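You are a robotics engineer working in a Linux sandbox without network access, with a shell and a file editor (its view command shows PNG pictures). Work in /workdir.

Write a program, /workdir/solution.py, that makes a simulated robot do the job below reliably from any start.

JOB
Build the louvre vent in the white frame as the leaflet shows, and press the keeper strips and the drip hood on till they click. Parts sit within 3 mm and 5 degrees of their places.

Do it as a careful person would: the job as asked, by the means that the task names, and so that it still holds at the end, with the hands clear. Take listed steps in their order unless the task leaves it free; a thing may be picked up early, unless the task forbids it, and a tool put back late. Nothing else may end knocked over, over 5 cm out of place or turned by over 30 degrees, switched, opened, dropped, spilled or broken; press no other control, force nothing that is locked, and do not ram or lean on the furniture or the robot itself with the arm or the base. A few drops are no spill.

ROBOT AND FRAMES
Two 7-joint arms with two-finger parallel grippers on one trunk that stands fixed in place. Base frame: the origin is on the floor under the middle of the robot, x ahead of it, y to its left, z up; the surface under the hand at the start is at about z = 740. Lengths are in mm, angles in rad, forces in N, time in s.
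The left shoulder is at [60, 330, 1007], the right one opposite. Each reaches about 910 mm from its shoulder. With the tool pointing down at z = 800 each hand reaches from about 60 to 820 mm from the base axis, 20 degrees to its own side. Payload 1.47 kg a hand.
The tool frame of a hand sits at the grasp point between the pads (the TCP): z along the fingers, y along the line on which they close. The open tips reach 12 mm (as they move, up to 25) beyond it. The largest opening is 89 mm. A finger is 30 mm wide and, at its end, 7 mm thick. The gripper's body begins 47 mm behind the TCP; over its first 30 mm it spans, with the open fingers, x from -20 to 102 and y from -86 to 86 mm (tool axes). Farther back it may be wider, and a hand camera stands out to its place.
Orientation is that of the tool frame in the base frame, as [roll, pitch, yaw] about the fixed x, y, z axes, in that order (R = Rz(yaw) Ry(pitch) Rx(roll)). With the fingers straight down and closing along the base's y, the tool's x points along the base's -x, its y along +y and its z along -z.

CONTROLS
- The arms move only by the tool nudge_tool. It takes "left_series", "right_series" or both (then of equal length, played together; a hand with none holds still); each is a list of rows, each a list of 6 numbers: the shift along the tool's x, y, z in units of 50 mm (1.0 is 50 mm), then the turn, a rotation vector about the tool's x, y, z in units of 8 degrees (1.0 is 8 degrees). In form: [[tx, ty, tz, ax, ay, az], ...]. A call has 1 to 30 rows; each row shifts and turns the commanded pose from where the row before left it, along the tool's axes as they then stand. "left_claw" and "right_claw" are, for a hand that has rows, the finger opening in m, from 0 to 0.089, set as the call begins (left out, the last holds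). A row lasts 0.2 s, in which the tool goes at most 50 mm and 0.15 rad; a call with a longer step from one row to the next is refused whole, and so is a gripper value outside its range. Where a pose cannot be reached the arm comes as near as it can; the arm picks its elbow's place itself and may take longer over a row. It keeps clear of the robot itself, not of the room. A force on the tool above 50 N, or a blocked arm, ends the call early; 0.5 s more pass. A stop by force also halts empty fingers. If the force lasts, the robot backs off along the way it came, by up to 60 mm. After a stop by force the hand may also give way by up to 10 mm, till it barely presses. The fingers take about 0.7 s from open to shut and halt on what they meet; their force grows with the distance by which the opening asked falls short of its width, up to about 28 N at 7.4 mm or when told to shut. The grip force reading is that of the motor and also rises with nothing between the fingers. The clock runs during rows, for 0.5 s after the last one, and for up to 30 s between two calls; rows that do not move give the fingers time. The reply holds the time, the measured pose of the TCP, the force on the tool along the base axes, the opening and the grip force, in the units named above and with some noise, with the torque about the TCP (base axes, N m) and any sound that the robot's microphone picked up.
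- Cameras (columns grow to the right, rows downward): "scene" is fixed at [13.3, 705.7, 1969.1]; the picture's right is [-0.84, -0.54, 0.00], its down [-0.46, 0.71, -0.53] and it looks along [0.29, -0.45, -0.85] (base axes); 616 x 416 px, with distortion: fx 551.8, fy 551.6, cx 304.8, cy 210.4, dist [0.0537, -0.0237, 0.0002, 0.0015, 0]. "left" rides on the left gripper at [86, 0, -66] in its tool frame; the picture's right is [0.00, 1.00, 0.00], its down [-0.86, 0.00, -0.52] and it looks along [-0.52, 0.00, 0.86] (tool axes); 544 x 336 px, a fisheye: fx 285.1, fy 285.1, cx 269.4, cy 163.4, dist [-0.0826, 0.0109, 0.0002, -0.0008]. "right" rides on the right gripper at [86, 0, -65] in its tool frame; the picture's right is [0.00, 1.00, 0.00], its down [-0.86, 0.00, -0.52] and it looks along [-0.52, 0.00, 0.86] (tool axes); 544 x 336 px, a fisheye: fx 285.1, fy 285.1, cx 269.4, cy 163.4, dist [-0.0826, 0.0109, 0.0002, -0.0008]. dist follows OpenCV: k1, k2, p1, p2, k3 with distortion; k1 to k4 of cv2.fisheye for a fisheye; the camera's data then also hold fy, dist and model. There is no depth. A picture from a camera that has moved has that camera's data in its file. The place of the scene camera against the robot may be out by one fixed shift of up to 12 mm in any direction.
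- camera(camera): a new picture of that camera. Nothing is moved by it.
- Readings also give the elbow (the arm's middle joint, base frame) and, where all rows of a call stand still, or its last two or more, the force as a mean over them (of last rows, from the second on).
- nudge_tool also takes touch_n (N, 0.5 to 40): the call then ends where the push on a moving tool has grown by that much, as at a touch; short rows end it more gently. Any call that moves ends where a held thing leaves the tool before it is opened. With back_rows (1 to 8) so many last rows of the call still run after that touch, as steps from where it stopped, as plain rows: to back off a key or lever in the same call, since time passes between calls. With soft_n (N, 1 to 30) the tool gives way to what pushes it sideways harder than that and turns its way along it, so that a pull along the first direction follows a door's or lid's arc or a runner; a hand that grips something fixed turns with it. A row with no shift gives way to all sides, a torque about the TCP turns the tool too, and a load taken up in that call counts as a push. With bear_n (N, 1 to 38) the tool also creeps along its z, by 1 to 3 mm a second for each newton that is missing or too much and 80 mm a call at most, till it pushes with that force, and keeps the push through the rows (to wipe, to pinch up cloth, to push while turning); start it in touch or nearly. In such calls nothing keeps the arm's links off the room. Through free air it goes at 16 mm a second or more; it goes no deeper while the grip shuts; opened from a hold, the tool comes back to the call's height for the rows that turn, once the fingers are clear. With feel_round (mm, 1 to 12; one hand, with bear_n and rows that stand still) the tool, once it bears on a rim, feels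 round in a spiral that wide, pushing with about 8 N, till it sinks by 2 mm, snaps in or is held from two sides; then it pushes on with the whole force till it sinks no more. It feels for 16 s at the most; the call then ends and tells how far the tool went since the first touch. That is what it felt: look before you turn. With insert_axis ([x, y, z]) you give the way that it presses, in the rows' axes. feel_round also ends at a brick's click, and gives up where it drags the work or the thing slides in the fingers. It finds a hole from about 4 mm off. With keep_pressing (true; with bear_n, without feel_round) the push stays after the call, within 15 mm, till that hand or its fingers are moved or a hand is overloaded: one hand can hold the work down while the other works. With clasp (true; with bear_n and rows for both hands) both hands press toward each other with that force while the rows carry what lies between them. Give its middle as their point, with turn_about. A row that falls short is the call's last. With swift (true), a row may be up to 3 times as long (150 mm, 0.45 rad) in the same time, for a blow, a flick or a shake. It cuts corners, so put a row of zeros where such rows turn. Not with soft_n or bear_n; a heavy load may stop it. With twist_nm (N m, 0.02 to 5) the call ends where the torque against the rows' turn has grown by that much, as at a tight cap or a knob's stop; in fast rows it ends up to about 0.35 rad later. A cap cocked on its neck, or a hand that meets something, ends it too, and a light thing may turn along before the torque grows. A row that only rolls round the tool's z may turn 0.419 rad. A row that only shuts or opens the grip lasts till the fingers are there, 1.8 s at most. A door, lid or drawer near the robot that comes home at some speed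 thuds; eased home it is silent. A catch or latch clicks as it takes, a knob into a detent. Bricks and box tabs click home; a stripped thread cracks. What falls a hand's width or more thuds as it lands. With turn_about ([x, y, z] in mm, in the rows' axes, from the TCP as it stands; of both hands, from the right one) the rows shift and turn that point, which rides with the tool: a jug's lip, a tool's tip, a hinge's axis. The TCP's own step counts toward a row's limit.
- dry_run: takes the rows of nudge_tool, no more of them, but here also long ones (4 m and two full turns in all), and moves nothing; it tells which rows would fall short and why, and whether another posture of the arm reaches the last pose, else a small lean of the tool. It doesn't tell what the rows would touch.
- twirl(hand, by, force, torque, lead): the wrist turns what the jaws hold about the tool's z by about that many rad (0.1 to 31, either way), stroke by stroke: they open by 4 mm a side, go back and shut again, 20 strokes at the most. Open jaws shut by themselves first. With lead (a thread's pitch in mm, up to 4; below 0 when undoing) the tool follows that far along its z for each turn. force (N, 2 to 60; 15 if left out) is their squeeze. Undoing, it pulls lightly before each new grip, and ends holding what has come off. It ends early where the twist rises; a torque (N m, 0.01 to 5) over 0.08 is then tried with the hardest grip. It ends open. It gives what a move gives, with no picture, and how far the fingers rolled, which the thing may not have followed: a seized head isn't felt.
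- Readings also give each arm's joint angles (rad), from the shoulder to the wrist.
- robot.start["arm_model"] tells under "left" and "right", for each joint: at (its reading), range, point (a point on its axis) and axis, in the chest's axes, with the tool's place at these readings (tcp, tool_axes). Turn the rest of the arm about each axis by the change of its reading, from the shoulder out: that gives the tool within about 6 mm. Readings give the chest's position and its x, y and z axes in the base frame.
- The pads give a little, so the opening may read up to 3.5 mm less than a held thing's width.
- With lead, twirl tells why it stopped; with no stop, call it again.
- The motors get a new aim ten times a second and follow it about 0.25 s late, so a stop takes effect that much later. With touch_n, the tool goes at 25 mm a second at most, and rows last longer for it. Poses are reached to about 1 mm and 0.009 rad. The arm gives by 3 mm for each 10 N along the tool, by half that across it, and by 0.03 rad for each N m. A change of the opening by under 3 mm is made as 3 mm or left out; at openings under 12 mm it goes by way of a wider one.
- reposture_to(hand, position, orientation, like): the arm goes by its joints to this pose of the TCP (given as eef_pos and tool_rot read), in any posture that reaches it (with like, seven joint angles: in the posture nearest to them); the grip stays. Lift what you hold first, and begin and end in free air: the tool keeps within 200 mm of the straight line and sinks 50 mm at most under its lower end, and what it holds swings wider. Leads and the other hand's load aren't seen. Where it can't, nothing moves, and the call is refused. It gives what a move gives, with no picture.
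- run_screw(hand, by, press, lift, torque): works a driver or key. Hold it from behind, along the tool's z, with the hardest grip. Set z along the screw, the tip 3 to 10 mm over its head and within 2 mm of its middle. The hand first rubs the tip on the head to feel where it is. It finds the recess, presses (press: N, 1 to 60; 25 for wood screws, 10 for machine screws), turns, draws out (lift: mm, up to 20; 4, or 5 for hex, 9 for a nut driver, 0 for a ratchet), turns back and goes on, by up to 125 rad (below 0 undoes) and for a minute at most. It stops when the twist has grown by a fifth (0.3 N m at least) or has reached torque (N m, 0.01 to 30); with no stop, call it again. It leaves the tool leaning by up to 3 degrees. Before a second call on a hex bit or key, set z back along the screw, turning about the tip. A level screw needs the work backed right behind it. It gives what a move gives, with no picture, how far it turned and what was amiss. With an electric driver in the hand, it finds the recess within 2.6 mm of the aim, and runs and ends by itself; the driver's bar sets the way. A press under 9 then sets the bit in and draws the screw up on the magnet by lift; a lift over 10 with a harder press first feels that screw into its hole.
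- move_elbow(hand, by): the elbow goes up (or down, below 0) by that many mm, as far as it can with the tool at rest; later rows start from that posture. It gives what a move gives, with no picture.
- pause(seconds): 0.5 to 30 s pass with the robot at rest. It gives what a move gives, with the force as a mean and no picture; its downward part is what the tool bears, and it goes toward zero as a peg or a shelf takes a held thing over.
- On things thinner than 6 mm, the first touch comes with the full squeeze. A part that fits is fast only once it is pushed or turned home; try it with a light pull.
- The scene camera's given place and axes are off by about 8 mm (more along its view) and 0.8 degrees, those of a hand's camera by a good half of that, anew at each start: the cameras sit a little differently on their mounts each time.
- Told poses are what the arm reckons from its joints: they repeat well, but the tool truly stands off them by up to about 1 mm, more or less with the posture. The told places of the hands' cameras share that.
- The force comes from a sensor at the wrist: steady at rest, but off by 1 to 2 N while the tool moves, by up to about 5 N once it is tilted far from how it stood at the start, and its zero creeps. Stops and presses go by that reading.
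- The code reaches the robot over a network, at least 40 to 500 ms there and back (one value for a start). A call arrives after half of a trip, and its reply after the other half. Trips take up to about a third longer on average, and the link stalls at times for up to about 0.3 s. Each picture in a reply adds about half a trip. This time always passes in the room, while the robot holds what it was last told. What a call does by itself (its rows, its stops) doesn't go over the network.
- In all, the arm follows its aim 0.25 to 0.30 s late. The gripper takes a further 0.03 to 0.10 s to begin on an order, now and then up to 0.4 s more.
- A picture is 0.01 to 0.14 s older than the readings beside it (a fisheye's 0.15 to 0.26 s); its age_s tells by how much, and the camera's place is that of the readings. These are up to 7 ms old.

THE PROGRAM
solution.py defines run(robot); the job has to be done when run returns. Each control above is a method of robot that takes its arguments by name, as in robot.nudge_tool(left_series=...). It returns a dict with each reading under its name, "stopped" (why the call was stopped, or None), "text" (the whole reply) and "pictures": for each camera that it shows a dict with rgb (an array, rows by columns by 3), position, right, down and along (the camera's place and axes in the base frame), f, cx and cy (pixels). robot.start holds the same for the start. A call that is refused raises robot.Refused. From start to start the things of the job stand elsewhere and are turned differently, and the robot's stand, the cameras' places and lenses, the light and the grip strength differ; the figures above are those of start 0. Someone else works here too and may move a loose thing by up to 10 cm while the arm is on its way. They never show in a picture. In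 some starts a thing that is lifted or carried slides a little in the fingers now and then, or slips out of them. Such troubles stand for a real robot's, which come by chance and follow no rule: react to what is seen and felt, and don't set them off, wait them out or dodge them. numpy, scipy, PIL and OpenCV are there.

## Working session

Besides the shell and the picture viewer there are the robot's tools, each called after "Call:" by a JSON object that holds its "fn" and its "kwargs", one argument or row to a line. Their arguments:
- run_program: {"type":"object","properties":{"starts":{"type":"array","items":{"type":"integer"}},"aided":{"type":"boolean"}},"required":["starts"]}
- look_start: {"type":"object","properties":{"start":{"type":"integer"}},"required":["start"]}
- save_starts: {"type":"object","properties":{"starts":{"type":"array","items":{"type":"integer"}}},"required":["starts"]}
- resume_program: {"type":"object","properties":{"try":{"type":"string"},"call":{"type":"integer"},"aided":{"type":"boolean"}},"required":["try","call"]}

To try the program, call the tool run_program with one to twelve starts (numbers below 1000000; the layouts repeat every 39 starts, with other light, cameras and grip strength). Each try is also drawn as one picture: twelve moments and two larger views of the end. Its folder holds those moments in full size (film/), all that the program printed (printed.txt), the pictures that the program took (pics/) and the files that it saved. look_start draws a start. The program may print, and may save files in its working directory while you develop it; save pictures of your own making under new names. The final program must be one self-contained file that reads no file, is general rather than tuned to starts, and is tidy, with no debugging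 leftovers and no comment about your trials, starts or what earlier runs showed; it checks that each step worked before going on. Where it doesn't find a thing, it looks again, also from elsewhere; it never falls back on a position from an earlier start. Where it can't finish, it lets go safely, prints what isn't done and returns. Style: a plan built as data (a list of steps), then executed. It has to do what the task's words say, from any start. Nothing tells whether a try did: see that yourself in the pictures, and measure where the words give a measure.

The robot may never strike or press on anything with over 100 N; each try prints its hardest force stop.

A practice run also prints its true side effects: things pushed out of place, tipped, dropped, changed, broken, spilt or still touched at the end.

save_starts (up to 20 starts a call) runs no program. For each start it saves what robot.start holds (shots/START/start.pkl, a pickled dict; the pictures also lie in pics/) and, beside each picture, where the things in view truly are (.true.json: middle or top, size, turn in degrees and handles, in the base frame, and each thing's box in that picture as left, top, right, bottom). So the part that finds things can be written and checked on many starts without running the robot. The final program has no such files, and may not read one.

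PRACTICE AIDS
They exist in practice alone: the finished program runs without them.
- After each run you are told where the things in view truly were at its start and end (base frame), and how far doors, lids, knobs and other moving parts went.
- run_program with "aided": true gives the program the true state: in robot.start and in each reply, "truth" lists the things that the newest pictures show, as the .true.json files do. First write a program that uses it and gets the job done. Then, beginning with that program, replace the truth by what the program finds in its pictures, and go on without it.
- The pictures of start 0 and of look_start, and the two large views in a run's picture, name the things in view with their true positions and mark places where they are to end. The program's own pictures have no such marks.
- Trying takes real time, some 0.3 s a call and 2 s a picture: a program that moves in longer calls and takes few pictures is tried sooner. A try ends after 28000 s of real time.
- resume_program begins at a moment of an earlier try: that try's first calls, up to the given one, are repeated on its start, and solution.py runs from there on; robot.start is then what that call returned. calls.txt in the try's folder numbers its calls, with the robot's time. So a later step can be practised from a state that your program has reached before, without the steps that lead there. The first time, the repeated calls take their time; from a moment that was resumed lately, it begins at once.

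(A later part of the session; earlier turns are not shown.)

```bash
cd /workdir && cat src/e_plan.py src/f_bench.py
```

```text
# ---------------------------------------------------------------- grasps and the plan

@functools.cache
def hand_shape(gap):
    return Shape(hand_prisms(gap), 6)


def clearance(shape, pose, things):
    """How near a shape at this pose comes to the nearest of the things, up to 60 mm."""
    points, least = moved(pose, shape.points), 60.0
    for thing in things:
        local, hull = moved(inv(thing.pose), points), thing.kind.hull
        near = ((local > hull.low - least) & (local < hull.high + least)).all(1)
        if near.any():
            least = min(least, hull.distance(local[near]).min(), shape.distance(moved(inv(pose), thing.outline())).min())
    return least


@dataclass(eq=False)
class Grasp:
    tool: np.ndarray      # in the part's axes
    width: float
    opening: float
    closing: float
    cost: float


def pinches(width, opening, top, tips, offsets, pitches, yaws=(0, 180), closing=0):
    """Grasps across a part, with the lowest corner of the fingers at one of the heights in tips.

    Offsets shift the pinched patch from the part's middle and pitches lean the hand, both toward its camera.
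    The first of each series is the one preferred.
    """
    for tip, offset, pitch, yaw in itertools.product(tips, offsets, pitches, yaws):
        tool = shift(z=tip + 15 * abs(math.sin(math.radians(pitch)))) @ turn('y', -pitch) @ shift(z=tip_reach(width))
        pad = moved(tool, np.mgrid[-14.5:15, 0:1, 0.5:40].reshape(3, -1).T - [0, 0, tip_reach(width)])
        middle = pad[pad[:, 2] < top, 0].mean()
        cost = 0.3 * abs(tip - tips[0]) + 0.08 * abs(offset) + 0.06 * abs(pitch - pitches[0])
        yield Grasp(turn('z', yaw) @ shift(-offset - middle) @ tool @ DOWN, width, opening, closing, cost)


def hood_grasps():
    """The lip slopes, so the fingers either lean against that slope or reach down to its edge with a corner."""
    for offset, yaw in itertools.product((0, 25, -25), (0, 180)):
        tool = shift(offset, -5, 7.2) @ turn('x', 25) @ turn('z', yaw) @ shift(z=tip_reach(17)) @ DOWN
        yield Grasp(tool, 16.5, 23, 12, 0.08 * abs(offset))
    for grasp in pinches(24.8, 31, 3, (-1.5,), (0, 25, -25, 50, -50), (-45, -55), closing=22):
        grasp.cost += 1
        yield grasp


GRASPS = {
    SCREEN: [*pinches(3.5, 20, 17, (6.5,), (0,), (0, -15, 15, -30), (90, 270))],
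    COMB: [*pinches(12, 24, COMB_HEIGHT, (29,), (0, 27, -27, 54), (0, -15, 15, -30, -45))],
    SLAT: [*pinches(3, 12, 38, (19, 24), (0, 20, -20), (0, -15, 15, -30))],
    KEEPER: [*pinches(19, 27, 12.4, (3, 6.5), (0, 25, -25, 50, -50), (0, -15, 15, -30, -45))],
    HOOD: [*hood_grasps()],
}
FINGER_TIPS = [*pinches(0, 0, 1.2, (0,), (0,), (0, -15, 15, -30, 30, -45))]


@dataclass
class Step:
    task: str
    kind: Kind
    seat: np.ndarray      # where the part belongs, in the frame's axes
    way: tuple            # heights over the seat: start of the way in, places to feel that it runs free, end
    slack: float          # so far short of the end it may be let go
    top: np.ndarray       # where the finger tips feel for the seated part, in its axes
    push: float = 0       # with so many N a part that clicks is pushed while it is still held
    presses: tuple = ()   # places along a part that clicks at which the finger tips press it home
    sweep: np.ndarray = None  # the line along which the finger tips meet a raised end of a slat


def slot(k):
    """The seat of the slat in slot k, counted from the red block."""
    mouth = shift(FIRST_SLOT + k * SLOT_PITCH, 0, FLOOR + COMB_HEIGHT)
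    return mouth @ turn('y', -SLOT_LEAN) @ turn('z', 90) @ shift(z=-44)


SIDES = (('left', 1), ('right', -1))
UPRIGHT = turn('x', SLOT_LEAN)
PLAN = [
    Step('lay the insect screen into the frame', SCREEN, shift(z=FLOOR), (56, 42, 0), 10, shift(z=17) @ turn('z', 90)),
    *[Step(f'stand a comb along the {side} wall', COMB, shift(0, s * (COMB_SEAT - 0.7), FLOOR), (56, 42, 22, 0), 3.5,
           shift(2, 0, COMB_HEIGHT)) for side, s in SIDES],
    *[Step(f'slide slat {SLOT_COUNT - k} into its slots', SLAT, slot(k), (56, 5), 20, shift(z=38),
           sweep=shift(0, -4, 49)) for k in range(SLOT_COUNT - 1, 0, -1)],
    Step('start the last slat in its slots by the near wall and let it slide home', SLAT, slot(0), (56, 25.5), 8,
         shift(0, -1.5, 38) @ UPRIGHT @ shift(y=3), sweep=shift(z=47) @ UPRIGHT @ shift(y=2.5)),
    *[Step(f'press a keeper strip onto the {side} comb', KEEPER, shift(0, s * COMB_SEAT, 56.7), (18, 0), 11,
           shift(z=12.4), push=20, presses=(0, 70, -70)) for side, s in SIDES],
    Step('press the drip hood onto the far wall', HOOD, shift(116.1, 0, 48) @ turn('z', -90), (22, 0), 8,
         shift(0, -7.5, 14.7) @ turn('z', 90), presses=(0, 45, -45)),
]


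# ---------------------------------------------------------------- getting about and looking

AIR = 105  # hands travel so high over the table
RACKS = {kind: Kind('rack', shape, shape, '', 0, []) for kind, shape in ((SLAT, bar(124, 30, 20)), (COMB, bar(116, 40, 18)))}


class Bench:
    """The two hands and what they know of the table."""

    def __init__(self, robot):
        readings = dict(robot.start)
        self.hands = [Hand(robot, side, readings) for side in ('right', 'left')]
        self.table, self.frame = TABLE_HEIGHT, None
        self.fixed, self.loose, self.racks = [], [], []

    def things(self, but=None):
        return [thing for thing in self.fixed + self.loose if thing is not but]

    @staticmethod
    def bodies(gap, load, tool):
        return [(hand_shape(round(gap)), tool)] + ([(load.kind.hull, tool @ load.pose)] if load else [])

    def height(self, gap, load, tool):
        """How far the lowest point of a hand and its load is over the table."""
        return min(moved(pose, shape.points)[:, 2].min() for shape, pose in self.bodies(gap, load, tool)) - self.table

    def raised(self, gap, load, tool):
        return shift(z=max(0, AIR - self.height(gap, load, tool))) @ tool

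    def is_free(self, hand, postures):
        """Whether arm, hand and load stay in free air in all of these postures."""
        for tool, elbow, wrist in zip(*hand.chain(postures)):
            links = np.vstack([np.linspace(elbow, wrist, 5), np.linspace(wrist, (tool @ shift(z=-150))[:3, 3], 3)])
            if self.height(hand.gap, hand.load, tool) < AIR - 22 or links[:, 2].min() < self.table + 140:
                return False
            if any(thing.distance(links).min() < 70 for thing in self.fixed):
                return False
            if any(clearance(*body, self.fixed) < 10 for body in self.bodies(hand.gap, hand.load, tool)):
                return False
        return True

    def routes(self, hand, start, end):
        """Yields the straight swing, then detours that pass higher and nearer to the shoulder."""
        yield [start, end]
        middle = (start + end) / 2
        tool = hand.chain(middle)[0]
        inward = unit((hand.shoulder - tool[:3, 3]) * [1, 1, 0])
        for up, back in ((60, 0), (60, 80), (140, 80), (140, 170), (220, 220)):
            options = hand.postures(shift(*inward * back) @ shift(z=up) @ self.raised(hand.gap, hand.load, tool))
            if len(options):
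                yield [start, options[norm(options - middle, axis=1).argmin()], end]
        yield [start, hand.rest, end]

    def swing_to(self, hand, postures):
        """Lifts the hand into free air and swings it to the first of the postures to which there is a way."""
        lifted = self.raised(hand.gap, hand.load, hand.aim)
        if lifted[2, 3] > hand.aim[2, 3] + 5:
            hand.move(lifted, stride=25)
        for joints in postures:
            for route in self.routes(hand, hand.joints, joints):
                if self.is_free(hand, np.vstack([np.linspace(a, b, 16)[1:] for a, b in zip(route, route[1:])])):
                    with contextlib.suppress(hand.robot.Refused):
                        for posture in route[1:]:
                            hand.swing(posture)
                        return
        raise Trouble(f'the {hand.side} hand finds no free way')

    def park(self, but=None):
        for hand in self.hands:
            if hand is not but and abs(hand.joints - hand.rest).max() > 0.2:
                self.swing_to(hand, [hand.rest])

    def travel(self, hand, *tools):
        """Takes the hand to the first pose, ready for the others; the other hand makes room."""
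        self.park(but=hand)
        self.swing_to(hand, hand.ranked_postures(tools, hand.joints))

    def viewpoints(self, hand, point, distance, tilts):
        """Yields strain and tool pose for the ways in which the hand's camera can look at a point."""
        for azimuth, tilt in itertools.product(range(-180, 180, 30), tilts):
            back = (turn('z', azimuth) @ turn('y', -tilt))[:3, 2]
            tool = camera_at(point + distance * back, azimuth, tilt + 6)
            strain = hand.effort(tool)
            if strain < 6 and self.height(WIDE_OPEN, None, tool) > AIR \
                    and clearance(hand_shape(WIDE_OPEN), tool, self.fixed) > 35:
                yield strain + norm(difference(hand.aim, tool)[3:]) / 300, tool

    def look(self, point, count=1, distance=280, tilts=(5, 20, 35), hands=None):
        """Pictures of a point from up to so many sides, taken by the hand that gets there more easily."""
        choices = [(hand, list(self.viewpoints(hand, point, distance, tilts))) for hand in hands or self.hands]
        hand, views = max(choices, key=lambda choice: sum(1 / (1 + strain) for strain, _ in choice[1]))
        chosen = []
        while views and len(chosen) < count:
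            scores = [min([norm(difference(tool, other)[3:]) for other in chosen], default=0) / 20 - strain
                      for strain, tool in views]
            chosen.append(views.pop(np.argmax(scores))[1])
        return self.pictures(hand, sorted(chosen, key=heading))

    def pictures(self, hand, tools):
        shots = []
        for tool in tools:
            with contextlib.suppress(Trouble):
                self.travel(hand, tool)
                shots.append(hand.shoot())
        return shots

    def sweep(self, x):
        """Pictures of the whole table from higher up than anything on it."""
        views = ((400, -15, 15), (140, 0, 15), (140, 0, 42), (300, -15, 42))
        return [shot for hand in self.hands for shot in self.pictures(
            hand, [camera_at((x, y * hand.outward, 1150), azimuth * hand.outward, tilt) for y, azimuth, tilt in views])]

    def find_frame(self):
        """Finds the frame and calibrates both cameras on it, keeping off whatever stands behind it."""
        shots = []
        for x in (430, 500, 360):
            shots += self.sweep(x)
            for frame in search(FRAME, 1, shots, (300, 850, -350, 400), self.table, [])[:1]:
                self.fixed = [frame, Thing(LEAFLET, frame.pose @ shift(140) @ turn('z', -90))]
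                for hand in self.hands:
                    shots += self.look(frame.pose[:3, 3] + [0, 0, 30], 6, 290, (5, 20, 35, 50), [hand])
                frame.pose, fit = calibrate(self.hands, shots, FRAME.shape, frame.pose)
                if fit.support > 0.6:
                    self.frame, self.table = frame, frame.pose[2, 3]
                    for hand in self.hands:
                        hand.calibrated = True
                    return shots
                for hand in self.hands:
                    hand.mount = CAMERA_MOUNT
        raise Trouble('the frame is not to be found')

    def scan(self, count=1, distance=330):
        """Pictures of the table all round the frame."""
        spots = ((-40, -300), (250, -300), (250, 0), (250, 300), (-40, 280), (-130, 0))
        return [shot for x, y in spots for shot in self.look(self.frame.pose[:3, 3] + [x, y, 0], count, distance)]

    def table_area(self):
        return self.frame.pose[0, 3] - 215, 1080, -640, 700

    def survey(self, kinds):
        """Finds the frame, the leaflet and so many parts of each kind."""
        shots = self.find_frame()
        for leaflet in search(LEAFLET, 1, shots, self.table_area(), self.table, [self.frame])[:1]:
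            self.fixed = [self.frame, leaflet]
        shots += self.scan()
        for kind, count in kinds.items():
            self.loose += search(kind, count, shots, self.table_area(), self.table, self.things())[:count]
        self.racks = [Thing(RACKS[part.kind], part.pose @ shift(z=self.table - part.pose[2, 3]))
                      for part in self.loose if part.pose[2, 3] > self.table + 2]

    def find_again(self, kind, last_seen):
        """Looks for a part round the place where it was last seen, then all over the table."""
        if last_seen is not None:
            x, y = last_seen[:2]
            yield from search(kind, 1, self.look(last_seen, 3), (x - 230, x + 230, y - 230, y + 230),
                              self.table, self.things())[:1]
        yield from search(kind, 2, self.scan(2, 300), self.table_area(), self.table, self.things())[:2]
```

```bash
cd /workdir && cat src/g_job.py; for f in dev/*.py; do echo "## $f"; cat $f; done
```

```text
# ---------------------------------------------------------------- building

@dataclass
class Carry:
    hand: Hand
    grasp: Grasp
    flip: np.ndarray      # a symmetric part may go in end for end
    spot: np.ndarray      # where it is set down to be taken anew, or None if it goes to its seat


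PLAY_IN_HAND = {COMB: (1, 0.3, 3, 0.4, 2, 0.4), HOOD: (2, 1.5, 3, 5, 2, 0.5)}  # shifts and turns, in tool axes


def handiest(costs):
    """Of the holds whose costs are given, the three cheapest of each hand."""
    ranked = sorted(costs, key=lambda hold: (hold[0].side, costs[hold]))
    return [hold for _, holds in itertools.groupby(ranked, lambda hold: hold[0]) for hold in list(holds)[:3]]


class Builder(Bench):
    """Picks the parts up and builds them in."""

    def __init__(self, robot):
        super().__init__(robot)
        self.in_hand, self.last_seen, self.hand_at_frame = None, None, None

    @property
    def clicks(self):
        return sum(hand.clicks for hand in self.hands)

    def course(self, grasp, kind, poses):
        """The tool poses that hold a part in the given poses, after one in free air over the first."""
        tools = [pose @ grasp.tool for pose in poses]
        return [self.raised(grasp.opening, kind and Thing(kind, inv(grasp.tool)), tools[0]), *tools]

    def cost(self, hand, grasp, part, poses):
        """How awkward it is to hold the part in a series of poses; infinite where it cannot be done."""
        above, *_, tool = self.course(grasp, part.kind, poses)
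        strain = hand.effort(above, tool)
        if strain > 8 or self.height(grasp.opening, None, tool) < -3:
            return math.inf
        room = clearance(hand_shape(grasp.opening), tool, self.things(part) + self.racks)
        return strain + max(0, 3 - room) if room > 0.3 else math.inf

    def holds(self, part, poses):
        """The cost of each hand and grasp that can hold the part in these poses."""
        costs = {(hand, grasp): grasp.cost + self.cost(hand, grasp, part, poses)
                 for hand in self.hands for grasp in GRASPS[part.kind]}
        return {hold: cost for hold, cost in costs.items() if cost < math.inf}

    def way_in(self, step, flip, frame):
        return [frame @ step.seat @ flip @ shift(z=height) for height in step.way]

    def free_spots(self, part):
        for x, y, angle in itertools.product(range(-90, 211, 60), (-330, -260, -190, 190, 260, 330), range(0, 360, 30)):
            pose = self.frame.pose @ shift(x, y) @ turn('z', angle)
            if clearance(part.kind.hull, pose, self.things(part) + self.racks) > 40:
                yield pose

    def plan_carry(self, part, step):
        """Chooses hand and grasp; if none serves at both ends, the part first goes to a handier spot."""
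        picks = self.holds(part, [part.pose])
        flips = [turn('z', angle) for angle in ((0, 180) if part.kind.symmetric else (0,))]
        options = [(cost + self.cost(*hold, part, self.way_in(step, flip, self.frame.pose)), Carry(*hold, flip, None))
                   for hold, cost in picks.items() for flip in flips]
        if all(cost == math.inf for cost, _ in options):
            ends = self.holds(part, self.way_in(step, flips[0], self.frame.pose))
            firsts, seconds = handiest(picks), handiest(ends)
            for spot in self.free_spots(part):
                onward = min((ends[hold] + self.cost(*hold, part, [spot]) for hold in seconds), default=math.inf)
                if onward < math.inf:
                    options += [(onward + picks[hold] + self.cost(*hold, part, [spot]), Carry(*hold, None, spot))
                                for hold in firsts]
        cost, carry = min(options, key=lambda option: option[0], default=(math.inf, None))
        if cost == math.inf:
            raise Trouble(f'the {part.kind.name} cannot be reached')
        return carry

    def look_over(self, part, carry):
        """Brings the hand over the part, the last joint a quarter turn off, and takes a picture from the side."""
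        hand, course = carry.hand, self.course(carry.grasp, part.kind, [part.pose])
        self.park(but=hand)
        turned = [joints - np.eye(7)[6] * math.copysign(math.pi / 2, joints[6]) * s
                  for joints in hand.ranked_postures(course, hand.joints) for s in (1, -1)]
        self.swing_to(hand, [joints for joints in turned if abs(joints[6]) < JOINT_HIGH[6]])
        return [hand.shoot()]

    def confirm(self, part, shots):
        """Corrects the part's pose from close by; tells whether it is there at all.

        Unless the part has been moved, its heading is better known from the many earlier pictures.
        """
        shape, others = part.kind.shape, self.things(part)
        rough = slid_along(shots, shape, fit_on_plane(shots, shape, part.pose, others, (5, 3, 1.5))[0], others)
        new_pose, new_fit = fit_on_plane(shots, shape, rough, others, (2, 1, 0.7))
        part.pose, fit = fit_on_plane(shots, shape, part.pose, others, (2, 1.5, 1, 1), (3, 3, 1, 0.005))
        if new_fit.support > fit.support and norm(difference(part.pose, new_pose)) > 3:
            part.pose, fit = new_pose, new_fit
        return fit.support > 0.45

    def candidates(self, kind):
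        """Yields the known parts of a kind, the surest first, then those that a new search turns up."""
        yield from sorted([part for part in self.loose if part.kind is kind], key=lambda part: -part.merit)[:1]
        for part in self.find_again(kind, self.last_seen):
            self.loose.append(part)
            yield part

    def approach(self, step):
        """Ends with a hand over a part that has just been seen in its place; gives the part and the carry."""
        for part in self.candidates(step.kind):
            for _ in range(4):
                carry, before = self.plan_carry(part, step), part.pose
                if not self.confirm(part, self.look_over(part, carry)):
                    break
                change = difference(before, part.pose)
                if norm(change) < 6 and self.cost(carry.hand, carry.grasp, part, [part.pose]) < math.inf:
                    return part, carry
            self.loose.remove(part)
            self.last_seen = part.pose[:3, 3]
        raise Trouble(f'no {step.kind.name} is to be found')

    @staticmethod
    def descend(hand, goal, stride=5.0):
        """Moves toward the goal for as long as it gets on; gives the distance that is left."""
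        left = math.inf
        while True:
            touched = hand.move(goal, stride, touch=4)
            before, left = left, norm(difference(hand.pose, goal)[:3])
            if not touched or left > before - 1:
                return left

    @staticmethod
    def check_grip(hand, grasp):
        if not (max(1.2, grasp.width - 3.5) < hand.gap < grasp.width + 2.5 and hand.reading('grip_force') > 6):
            raise Trouble('the part is not in the fingers')

    def pick_up(self, part, hand, grasp):
        above, tool = self.course(grasp, part.kind, [part.pose])
        self.travel(hand, above, tool)
        hand.move(self.raised(grasp.opening, None, tool), opening=grasp.opening, still=3)
        if self.descend(hand, tool) > 4:
            raise Trouble(f'something keeps the hand from the {part.kind.name}')
        hand.grip(grasp.closing)
        hand.load = Thing(part.kind, motion(difference(hand.pose, tool) * [1, 0, 1, 0, 1, 0]) @ inv(grasp.tool))
        self.in_hand = part, hand, grasp
        self.loose.remove(part)
        self.check_grip(hand, grasp)
        hand.move(shift(z=25) @ tool, stride=8)
        hand.move(above, stride=20)
        self.check_grip(hand, grasp)

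    def release(self, hand, grasp):
        hand.grip(grasp.opening)
        hand.load, self.in_hand = None, None

    def set_down(self, spot):
        part, hand, grasp = self.in_hand
        self.travel(hand, *self.course(grasp, part.kind, [spot]))
        self.check_grip(hand, grasp)
        self.descend(hand, spot @ shift(z=-1) @ inv(hand.load.pose), 3)
        self.release(hand, grasp)
        part.pose, part.merit = spot, 2.0
        self.loose.append(part)

    def measure(self, hand):
        """From one picture: how the load sits in the hand, and the frame's pose as this hand has it here."""
        shot, load = hand.shoot(), hand.load
        if load.kind in PLAY_IN_HAND:
            starts = [shift(z=slid) @ load.pose for slid in (0, 4, 8)]
            fits = [fit_edges([shot], load.kind.shape, lambda values, _: inv(hand.mount) @ motion(values) @ start,
                              PLAY_IN_HAND[load.kind], (6, 4, 2, 1, 0.7)) for start in starts]
            best = np.argmax([fit.support for fit in fits])
            load.pose = motion(fits[best].values) @ starts[best]
        blockers = self.things(self.frame) + [Thing(load.kind, shot.tool @ load.pose)]
        fit = fit_edges([shot], FRAME.shape, lambda values, _: inv(shot.camera) @ self.frame.pose @ motion(values),
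                        (0.7, 0.7, 0.5, 0.02, 0.02, 0.15), (2, 1, 0.7), blockers)
        return self.frame.pose @ motion(fit.values)

    def lead_in(self, hand, way, step):
        """Leads the load along its way. Gives None if it got in, else the torque about its cross axis."""
        tools = [pose @ inv(hand.load.pose) for pose in way]
        hand.move(shift(z=8) @ tools[0], stride=10, still=2)
        aims = [hand.correct(tool) for tool in tools]
        self.descend(hand, aims[0], 4)
        free, clicks = hand.feel(), hand.clicks
        for aim in aims[1:]:
            left = self.descend(hand, aim, 2.5)
            torque = (hand.feel() - free)[1] @ way[0][:3, 1]
            if left > step.slack or (abs(torque) > 200 and aim is not aims[-1]):
                return torque
        if step.push:
            hand.move(shift(z=-12) @ aims[-1], stride=1.5, touch=step.push)
            if hand.clicks == clicks:
                return torque
        return None

    def build_in(self, step, flip):
        part, hand, grasp = self.in_hand
        self.travel(hand, *self.course(grasp, part.kind, self.way_in(step, flip, self.frame.pose)))
        above, along = hand.aim, 0.0
        for across in (0, 0, 0.8, -0.8, 1.6, -1.6):
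            self.check_grip(hand, grasp)
            way = [pose @ shift(along, across) for pose in self.way_in(step, flip, self.measure(hand))]
            torque = self.lead_in(hand, way, step)
            if torque is None:
                break
            along += 0.7 * np.sign(torque) * (abs(torque) > 100)
            hand.move(way[0] @ inv(hand.load.pose), stride=5)
            hand.move(above, stride=10)
        else:
            raise Trouble(f'the {part.kind.name} does not go in')
        self.release(hand, grasp)
        hand.move(way[-1] @ shift(z=35) @ inv(way[-1]) @ hand.aim, stride=8)
        part.pose = way[-1] @ shift(z=-step.way[-1]) @ inv(flip)

    def stroke(self, part, start, end, force):
        """Moves shut finger tips from start through end till they meet the force; gives how far short they stay."""
        costs = {(hand, tips): tips.cost + self.cost(hand, tips, part, [start, end]) + 3 * (hand is not self.hand_at_frame)
                 for hand in self.hands for tips in FINGER_TIPS}
        hand, tips = min(costs, key=costs.get)
        if costs[hand, tips] == math.inf:
            raise Trouble(f'the finger tips cannot get at the {part.kind.name}')
        if hand.gap > 1:
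            hand.grip(0)
        direction = unit(end[:3, 3] - start[:3, 3])
        self.travel(hand, *self.course(tips, None, [start, end]))
        hand.move(start @ tips.tool, stride=12)
        hand.move(shift(*direction * (4 + force / 2)) @ end @ tips.tool, stride=2, touch=force)
        short = direction @ (end @ tips.tool - hand.pose)[:3, 3]
        hand.move(start @ tips.tool, stride=10)
        return short

    def press(self, part, spot, force):
        """Presses on a spot of the part; gives how much higher than in its seat the part is there."""
        return self.stroke(part, part.pose @ spot @ shift(z=22), part.pose @ spot, force)

    def settle(self, part, step, clicks):
        """Presses the part home, if need be after sweeping a raised end off a wall; tells whether it is seated."""
        for _ in range(3):
            heights = [self.press(part, shift(along) @ step.top, 28) for along in step.presses]
            heights = heights or [self.press(part, step.top, 6)]
            if max(heights) < -2.5:
                self.last_seen = part.pose[:3, 3]
                raise Trouble(f'the {part.kind.name} has been lost')
            if max(np.abs(heights)) < 2.5 and (not step.presses or self.clicks > clicks):
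                return True
            for end in (1, -1) if step.sweep is not None else ():
                self.stroke(part, *[part.pose @ shift(end * along) @ step.sweep for along in (125, 95)], 5)
        part.pose, part.merit = part.pose @ shift(z=np.mean(heights)), 2.0
        return False

    def attempt(self, step):
        for _ in range(3):
            part, carry = self.approach(step)
            self.pick_up(part, carry.hand, carry.grasp)
            if carry.spot is None:
                break
            self.set_down(carry.spot)
        else:
            raise Trouble(f'the {part.kind.name} cannot be brought to the frame')
        clicks, self.hand_at_frame = self.clicks, carry.hand
        self.build_in(step, carry.flip)
        if not self.settle(part, step, clicks):
            self.loose.append(part)
            raise (Jam if part.kind is SLAT else Trouble)(f'the {part.kind.name} is not in its seat')
        self.fixed.append(part)

    def let_go(self):
        """Puts back what a hand still holds, or notes where it was lost."""
        if self.in_hand is not None:
            part, hand, grasp = self.in_hand
            try:
                self.check_grip(hand, grasp)
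                self.set_down(part.pose)
            except Trouble:
                self.last_seen = np.r_[hand.pose[:2, 3], self.table]
                self.release(hand, grasp)

    def carry_out(self, step):
        for attempts_left in reversed(range(4)):
            try:
                return self.attempt(step)
            except Trouble as trouble:
                self.let_go()
                if isinstance(trouble, Jam) or not attempts_left:
                    raise


def run(robot):
    builder, steps = Builder(robot), list(PLAN)
    try:
        builder.survey({kind: sum(step.kind is kind for step in steps) for kind in (SCREEN, COMB, KEEPER, HOOD, SLAT)})
        while steps:
            builder.carry_out(steps[0])
            steps.pop(0)
        print('The louvre vent is built.')
    except (Trouble, robot.Refused) as trouble:
        print(f'Stopped: {trouble}. Not done: ' + '; '.join(step.task for step in steps))
    with contextlib.suppress(Trouble, robot.Refused):
        builder.park()
## dev/all0.py
for f in ('lib0','kin0','vis0','pv','fit0'): exec(open(f'/workdir/dev/{f}.py').read())
< truncated lines 305-936 >
...[h][mfree] for h in mounts if h in hs])
        def res(x):
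            d,p,ms=unpack(x); P,_=samples(model(d),ids,ts); R,t=posem(p); P=P@R.T+t
            return np.concatenate([((project(cam_of(v,ms[v['h']],mode),P[k])-q)*n).sum(1)*w for v,k,q,n,w in obs]+[(x-x0)*0.02])
        r=least_squares(res,x0,loss='cauchy',f_scale=max(0.3,sig/3),max_nfev=12,x_scale=1.0,diff_step=None)
        dims,pose,mounts=unpack(r.x); e=res(r.x)
    if verbose:
        print('n',len(e),'med',np.median(abs(e)).round(3),'pose',pose,{h:mounts[h] for h in hs}); print({k:round(float(dims[k]),2) for k in free})
        k0=0; out=[]
        for v,k,q,n,w in obs: out.append(np.median(abs(e[k0:k0+len(k)])) if len(k) else 0); k0+=len(k)
        print(np.array(out))
    return dims,pose,mounts
def frame_model(d):
    g=type('D',(),d); S=[box(-g.bx,g.bx,-g.by,g.by,0,g.bz),box(-g.rx,-g.ox,-g.ry,g.ry,g.fz,g.rz)]
    for s in (1,-1):
        S+=[box(s*g.wx,s*g.fx,-g.fy,g.fy,g.bz,g.fz),box(-g.wx,g.wx,s*g.wy,s*g.fy,g.bz,g.fz),
            box(s*g.ix,s*g.ox,-g.oy,g.oy,g.fz,g.h1 if s<0 else g.h3),box(-g.ix,g.ix,s*g.iy,s*g.oy,g.fz,g.h2)]
    return S

def exclusive(uv,n,off,dist,step,minsep):
    d=uv[None]-uv[:,None]; a=(d*n[:,None]).sum(2); b=abs(d[...,0]*n[:,None,1]-d[...,1]*n[:,None,0])
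    near=(b<(step*0.6*285/dist)[:,None])&(abs(n@n.T)>0.9); np.fill_diagonal(near,False); near&=abs(a)>0.25
    return ~(near&((abs(a-off[:,None])<abs(off)[:,None])|(abs(a)<minsep))).any(1)
def clip_poly(poly,n,d):
    out=[];n=np.array(n,float)
    for a,b in zip(poly,poly[1:]+poly[:1]):
        fa,fb=np.dot(a,n)-d,np.dot(b,n)-d
        if fa<=0: out.append(a)
        if fa*fb<0: out.append(tuple(np.array(a)+(np.array(b)-np.array(a))*fa/(fa-fb)))
    return out
def comb_model(d):
    g=type('D',(),d); a=math.radians(g.ang); u=np.array([math.cos(a),math.sin(a)]); w=np.array([-math.sin(a),math.cos(a)])
    S=[box(-g.L,g.L,-g.t,g.t,0,g.zb)]
    for k in range(8):
        poly=[(-g.L,g.zb),(g.L,g.zb),(g.L,g.H),(-g.L,g.H)]
        if k>0:
            m=np.array([g.x0+(k-1)*g.p,g.H]); poly=clip_poly(poly,-u,-(m@u+g.w/2))
            c=m+u*g.w/2-w*g.ca; n=-(u*math.cos(g.fa)-w*math.sin(g.fa)); poly=clip_poly(poly,n,c@n)
        if k<7:
            m=np.array([g.x0+k*g.p,g.H]); poly=clip_poly(poly,u,m@u-g.w/2)
            c=m-u*g.w/2-w*g.cb; n=(u*math.cos(g.fb)+w*math.sin(g.fb)); poly=clip_poly(poly,n,c@n)
        S.append(prism(poly,1,-g.t,g.t))
    return S
def screen_model(d):
    g=type('D',(),d); S=[box(-g.m,g.m,-g.iy,g.iy,0,g.h),box(-g.tt,g.tt,-g.tl,g.tl,g.h,g.H),box(-g.ix,g.ix,-g.iy,g.iy,0,g.hm)]
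    for s in (1,-1): S+=[box(s*g.ix,s*g.L,-g.W,g.W,0,g.h),box(-g.ix,g.ix,s*g.iy,s*g.W,0,g.h)]
    return S

def hood_model(d):
    g=type('D',(),d)
    return [box(-g.L,g.L,g.y0,g.y3,g.zs,g.H),box(-g.L,g.L,g.y0,g.y1,0,g.zs),box(-g.L,g.L,g.y2,g.y3,0,g.zs),
            prism([(g.y3,g.H),(g.y4,g.z4),(g.y4-1.4,g.z4-1.4),(g.y3-1.4,g.H-1.4)],0,-g.L,g.L)]
def bar_model(d):
    g=type('D',(),d); return [box(-g.L,g.L,-g.W,g.W,0,g.H)]
## dev/hood.py
def carry_out(self, step):
    if step.kind is not HOOD: return
    part = [p for p in self.loose if p.kind is HOOD][0]; hand = self.hands[0]
    for pitch, closing in ((-45, 22), (-45, 0), (-25, 22), (-25, 0), (-10, 22), (0, 22)):
        for up in (-2, 0, 0.7, 1.4, 2.1):
            gs = list(pinches(24.8, 31, 3, (0,), (0,), (pitch,), closing=closing))
            g = min(gs, key=lambda g: self.cost(hand, g, part, [part.pose]))
            if self.cost(hand, g, part, [part.pose]) == math.inf: log('unreachable', pitch); break
            if up == -2 or not held: self.confirm(part, self.look_over(part, Carry(hand, g, None, None)))
            above, tool = self.course(g, HOOD, [part.pose])
            if up == -2 or not held: self.travel(hand, above, tool)
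            hand.move(shift(z=8) @ tool, opening=31, still=3)
            hand.move(shift(z=-5) @ tool, stride=1, touch=3); z = hand.pose[2, 3]
            hand.move(shift(z=up) @ hand.aim, still=2); z1 = hand.pose[2, 3]; F = hand.reading('ft_force')
            hand.grip(closing); g0 = hand.gap, hand.reading('grip_force'); z2 = hand.pose[2, 3]; base = hand.aim
            try:
                hand.move(shift(z=8) @ base, stride=4)
                for k in range(3): hand.move(shift(0, 30, 8) @ base); hand.move(shift(0, 0, 8) @ base)
                hand.call('pause', seconds=10)
            except Trouble: pass
            held = hand.gap > 23 and hand.reading('grip_force') > 8
            log('pitch', pitch, 'ask', closing, 'up', up, 'touch %.1f %.1f %.1f' % (z - tool[2, 3], z1 - z, z2 - z), F, g0, '->', hand.gap, hand.reading('grip_force'))
            hand.move(shift(z=1) @ base, stride=3); hand.grip(33); hand.move(shift(z=20) @ base)
            if not held and up > 0: break
Builder.carry_out = carry_out
## dev/kin0.py
UPPER=np.array([52.5,0,293.]); FORE=np.array([-77.5,0,342.5]); WRIST=np.array([-76.,0,97.]); TOOL=149.8
LO=np.array([-3.054,-2.024,-3.054,-0.052,-3.054,-1.658,-3.054]); HI=np.array([3.054,2.059,3.054,3.159,3.054,3.106,3.054])
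SH={'left':np.array([60,330,1007.]),'right':np.array([60,-330,1007.])}
SG={'left':np.array([-1,1,-1,1,-1,1,-1.]),'right':np.ones(7)}
def Rz(a):
    a=np.asarray(a,float);c,s,o,z=np.cos(a),np.sin(a),np.ones_like(a),np.zeros_like(a)
    return np.stack([c,-s,z,s,c,z,z,z,o],-1).reshape(a.shape+(3,3))
def Ry(a):
    a=np.asarray(a,float);c,s,o,z=np.cos(a),np.sin(a),np.ones_like(a),np.zeros_like(a)
    return np.stack([c,z,s,z,o,z,-s,z,c],-1).reshape(a.shape+(3,3))
def fk(h,q):
    q=np.asarray(q,float)*SG[h]
    R3=Rz(q[...,0])@Ry(q[...,1])@Rz(q[...,2]); E=SH[h]+R3@UPPER
    R4=R3@Ry(q[...,3]); W=E+R4@FORE
    R6=R4@Rz(q[...,4])@Ry(q[...,5]); R=R6@Rz(q[...,6]+np.pi)
    return W+R6@WRIST+R[...,2]*TOOL,R,E,W
def wrap(a): return (a+np.pi)%(2*np.pi)-np.pi
def ik_all(h,p,R,n=240):
    q7=np.linspace(-3.05,3.05,n)
    R6=R@Rz(-q7-np.pi); d=p-R[:,2]*TOOL-R6@WRIST-SH[h]
    a,b=np.linalg.norm(UPPER),np.linalg.norm(FORE)
    c=((d**2).sum(1)-a*a-b*b)/(2*a*b)
    q4=math.atan2(UPPER[0],UPPER[2])-math.atan2(FORE[0],FORE[2])+np.arccos(np.clip(c,-1,1))
    d4=Ry(-q4)@UPPER+FORE; d6=np.einsum('nji,nj->ni',R6,d)
    s5=-d6[:,1]/d4[:,0]; ok=(abs(c)<1)&(abs(s5)<1)
    q7,R6,q4,d4,d6,s5=[v[ok] for v in (q7,R6,q4,d4,d6,s5)]
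    out=[]
    for q5 in (np.arcsin(s5),wrap(np.pi-np.arcsin(s5))):
        q6=wrap(np.arctan2(np.cos(q5)*d4[:,0],d4[:,2])-np.arctan2(d6[:,0],d6[:,2]))
        R3=R6@Ry(-q6)@Rz(-q5)@Ry(-q4)
        for s in (1,-1):
            q2=s*np.arccos(np.clip(R3[:,2,2],-1,1))
            q1=np.arctan2(s*R3[:,1,2],s*R3[:,0,2]); q3=np.arctan2(s*R3[:,2,1],-s*R3[:,2,0])
            out.append(np.stack([q1,q2,q3,q4,q5,q6,q7],1))
    q=np.concatenate(out)*SG[h]
    return q[((q>LO)&(q<HI)).all(1)]
def cost(h,q):
    _,_,E,W=fk(h,q)
    m=np.minimum(q-LO,HI-q)
    return (np.maximum(0,0.5-m)**2).sum(-1)*20+0.3*q[...,2]**2+0.3*q[...,4]**2+0.1*q[...,0]**2+(np.maximum(0,1200-E[...,2])/150)**2+3*np.maximum(0,0.9-q[...,3])
def best(h,p,R):
    q=ik_all(h,np.asarray(p,float),R)
    if not len(q): return None
    return q[np.argmin(cost(h,q))]
def repo(b,h,p,R,q=None):
    if q is None: q=best(h,p,R)
    if q is None: print('NO IK',p); return None
    t=b.last['time_s']
    try:
        rep=b.upd(b.r.reposture_to(hand=h,position=[float(v) for v in p],orientation=[float(v) for v in Rot.from_matrix(R).as_euler('xyz')],like=[float(v) for v in q]))
    except b.r.Refused as e:
        print('refused',p,q,e); return None
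    p1,R1=b.pose(h)
    print(h,'repo',np.array(p),'err',p1-p,'rot',np.degrees(Rot.from_matrix(R1@R.T).as_rotvec()),'q',q,'dq',np.array(rep[h+'_joint angles'])-q,rep['stopped'],'dt %.1f'%(rep['time_s']-t))
    return rep
def view(b,h,tgt,az,el,d,roll=0):
    R=rz(az)@ry(-(58.9-el))@DOWN
    al=R@np.array([-0.516,0,0.8566])
    R=Rot.from_rotvec(al*math.radians(roll)).as_matrix()@R
    p=np.array(tgt,float)-al*d-R@CAM
    p0,R0=b.pose(h)
    up=np.array([0,0,max(0,930-p[2])])
    q=best(h,p,R)
    if q is None: print('NOIK',tgt,az,el); return
    if p0[2]<925: b.go(h,[p0[0],p0[1],930],quiet=True)
    qs=ik_all(h,p+up,R)
    if not len(qs): print('NOIK2'); return
    if repo(b,h,p+up,R,qs[np.argmin(((qs-q)**2).sum(1))]) is None: return
    if up[2]>0: b.go(h,p,R,quiet=True)
    b.upd(b.r.pause(seconds=0.8))
    pic=b.pic(h)
    b.views.append(dict(h=h,pic=pic,pose=b.pose(h),q=b.last[h+'_joint angles'],tag=(tgt,az,el,d),gap=b.last[h+'_finger_gap']))
Bot.views=[]
## dev/lib0.py
import numpy as np, math, pickle, os
from scipy.spatial.transform import Rotation as Rot
np.set_printoptions(precision=2, suppress=True, linewidth=160)
def rz(a): return Rot.from_euler('z',a,degrees=True).as_matrix()
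def ry(a): return Rot.from_euler('y',a,degrees=True).as_matrix()
def rx(a): return Rot.from_euler('x',a,degrees=True).as_matrix()
DOWN=np.diag([-1.,1.,-1.])
class Bot:
    def __init__(s,robot):
        s.r=robot; s.last=dict(robot.start); s.n=0
    def upd(s,rep):
        s.last.update(rep); s.n+=1
        ex=[l for l in rep['text'].split('\n') if l.strip() and not l.startswith(('left_','right_','time_s','chest','left joints','right joints','stopped in row','stops so far'))]
        if ex: print('      TEXT',rep['time_s'],ex)
        return rep
    def pose(s,h):
        return np.array(s.last[h+'_eef_pos'],float), Rot.from_euler('xyz',s.last[h+'_tool_rot']).as_matrix()
    def rows(s,p0,R0,p1,R1,step=45,turn=0.14,nmin=1):
        rv=Rot.from_matrix(R0.T@R1).as_rotvec()
        n=max(nmin,int(math.ceil(np.linalg.norm(p1-p0)/step)),int(math.ceil(np.linalg.norm(rv)/turn)))
        out=[];R=R0
        dR=Rot.from_rotvec(rv/n).as_matrix()
        for i in range(n):
            out.append([float(v) for v in list(R.T@(p1-p0)/n/50)+list(rv/n/math.radians(8))])
            R=R@dR
        return out
    def go(s,h,p,R=None,claw=None,step=45,turn=0.14,still=0,quiet=False,**kw):
        p0,R0=s.pose(h)
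        if R is None: R=R0
        p=np.array(p,float)
        rows=s.rows(p0,R0,p,R,step,turn)+[[0.]*6]*still
        while rows:
            a={h+'_series':rows[:30]}; rows=rows[30:]
            if claw is not None: a[h+'_claw']=claw/1000
            rep=s.upd(s.r.nudge_tool(**a,**kw))
            if rep['stopped']: break
        p1,R1=s.pose(h)
        if not quiet: print(h,'go',p,'err',p1-p,'rot',np.degrees(Rot.from_matrix(R1@R.T).as_rotvec()),'F',rep[h+'_ft_force'],'gap',rep[h+'_finger_gap'],rep['stopped'],'t',rep['time_s'])
        return rep
    def claw(s,h,mm,n=1):
        rep=s.upd(s.r.nudge_tool(**{h+'_series':[[0.]*6]*n,h+'_claw':mm/1000}))
        print(h,'claw',mm,'gap',rep[h+'_finger_gap'],'grip',rep[h+'_grip_force'],'F',rep[h+'_ft_force'],rep['stopped'])
        return rep
    def pic(s,c):
        rep=s.r.camera(camera=c); s.last.update({k:v for k,v in rep.items() if k!='pictures'})
        return rep['pictures'][c]
CAM=np.array([86,0,-65.5])
def look(b,h,tgt,az,el,d,claw=None):
    """camera looks along azimuth az (0=+x), el degrees below level"""
    R=rz(az)@ry(-(58.9-el))@DOWN
    al=R@np.array([-0.516,0,0.8566])
    cam=np.array(tgt,float)-al*d
    p=cam-R@CAM
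    p0,R0=b.pose(h)
    zs=max(p[2],p0[2],900)
    if p0[2]<zs-1: b.go(h,[p0[0],p0[1],zs],quiet=True)
    b.go(h,[p[0],p[1],zs],R,quiet=True,claw=claw)
    b.go(h,p,R,still=1)
    print('   j',b.last[h+'_joint angles'])
    return b.pic(h)
## dev/mont.py
import sys
from PIL import Image, ImageDraw
# usage: mont.py out cols scale files...
out=sys.argv[1]; cols=int(sys.argv[2]); sc=float(sys.argv[3]); fs=sys.argv[4:]
ims=[Image.open(f).convert('RGB') for f in fs]
import os
if os.environ.get('ROT'): ims=[m.rotate(180) for m in ims]
if os.environ.get('CROP'): ims=[m.crop(tuple(map(int,os.environ['CROP'].split(',')))) for m in ims]
w=int(max(m.width for m in ims)*sc); h=int(max(m.height for m in ims)*sc)
W=Image.new('RGB',(w*cols,h*((len(ims)+cols-1)//cols)))
for i,m in enumerate(ims):
    m=m.resize((int(m.width*sc),int(m.height*sc)),Image.LANCZOS)
    ImageDraw.Draw(m).text((3,3),fs[i].split('/')[-1],fill=(255,255,0))
    W.paste(m,(w*(i%cols),h*(i//cols)))
W.save(out)
## dev/only.py
_carry_out = Builder.carry_out
ONLY = (12,)
Builder.carry_out = lambda b, step: _carry_out(b, step) if any(step is PLAN[i] for i in ONLY) else None
## dev/pv.py
def grid(img,o1,o2,s,step,d1=1,d2=1,gam=1.0):
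    img=(255*(img/255.)**gam).astype(np.uint8).copy(); h,w=img.shape[:2]
    for k in range(-2000,2000,step):
        x=int(round((k-o1)*s*d1)); y=int(round((k-o2)*s*d2))
        if 0<=x<w: cv2.line(img,(x,0),(x,8),(255,255,0),1); cv2.putText(img,str(k),(x-10,20),0,0.35,(255,255,0),1)
        if 0<=y<h: cv2.line(img,(0,y),(8,y),(255,255,0),1); cv2.putText(img,str(k),(10,y+4),0,0.35,(255,255,0),1)
    for k in range(-2000,2000,step):
        for m in range(-2000,2000,step):
            x=int(round((k-o1)*s*d1)); y=int(round((m-o2)*s*d2))
            if 0<=x<w and 0<=y<h: img[y,x]=(255,0,255)
    return img
def save(name,img): cv2.imwrite(name,np.ascontiguousarray(img[...,::-1]))
def stack(rows):
    rows=[[r] if not isinstance(r,list) else r for r in rows]
    out=[]
    for r in rows:
        H=max(m.shape[0] for m in r); out.append(np.hstack([np.pad(m,((0,H-m.shape[0]),(0,2),(0,0))) for m in r]))
    W=max(m.shape[1] for m in out)
    return np.vstack([np.pad(m,((0,2),(0,W-m.shape[1]),(0,0))) for m in out])
## dev/show.py
import sys
exec(open('/workdir/dev/all0.py').read())
V=pickle.load(open(sys.argv[1]+'/views.pkl','rb')); cols=int(sys.argv[2]); idx=[int(a) for a in sys.argv[3:]] or range(len(V))
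ims=[]
for i in idx:
    im=np.ascontiguousarray((255*(V[i]['pic']['rgb'][::-1,::-1]/255.)**0.8).astype(np.uint8))
    sc=float(os.environ.get('SC',1))
    if os.environ.get('CROP'):
        x0,y0,x1,y1=map(int,os.environ['CROP'].split(',')); im=im[y0:y1,x0:x1]
    im=cv2.resize(im,None,fx=sc,fy=sc,interpolation=cv2.INTER_CUBIC)
    cv2.putText(im,f"{i} {V[i]['h'][0]} {V[i]['tag']}",(4,14),0,0.5,(255,255,0),1); ims.append(im)
save('/workdir/tmp/a.png',stack([ims[i:i+cols] for i in range(0,len(ims),cols)]))
## dev/vis0.py
import cv2
def project(c,P):
    X=(P-c['position'])@np.array([c['right'],c['down'],c['along']]).T
    r=np.hypot(X[...,0],X[...,1])+1e-12; t=np.arctan2(r,X[...,2]); k=c['dist']; t2=t*t
    s=t*(1+t2*(k[0]+t2*(k[1]+t2*(k[2]+t2*k[3]))))/r
    return np.stack([c['cx']+c['f']*s*X[...,0],c['cy']+c['fy']*s*X[...,1]],-1)
def rays(c,uv):
    uv=np.asarray(uv,float); x=(uv[...,0]-c['cx'])/c['f']; y=(uv[...,1]-c['cy'])/c['fy']; d=np.hypot(x,y)+1e-12; t=d.copy(); k=c['dist']
    for i in range(12):
        t2=t*t; t=d/(1+t2*(k[0]+t2*(k[1]+t2*(k[2]+t2*k[3]))))
    X=np.stack([np.sin(t)*x/d,np.sin(t)*y/d,np.cos(t)],-1)
    return X@np.array([c['right'],c['down'],c['along']])
def plane_view(c,o,u,v,w,h,s):
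    g=np.array(o,float)+np.arange(w)[None,:,None]*np.array(u)/s+np.arange(h)[:,None,None]*np.array(v)/s
    uv=project(c,g).astype(np.float32)
    return cv2.remap(c['rgb'],uv[...,0],uv[...,1],cv2.INTER_CUBIC)
```

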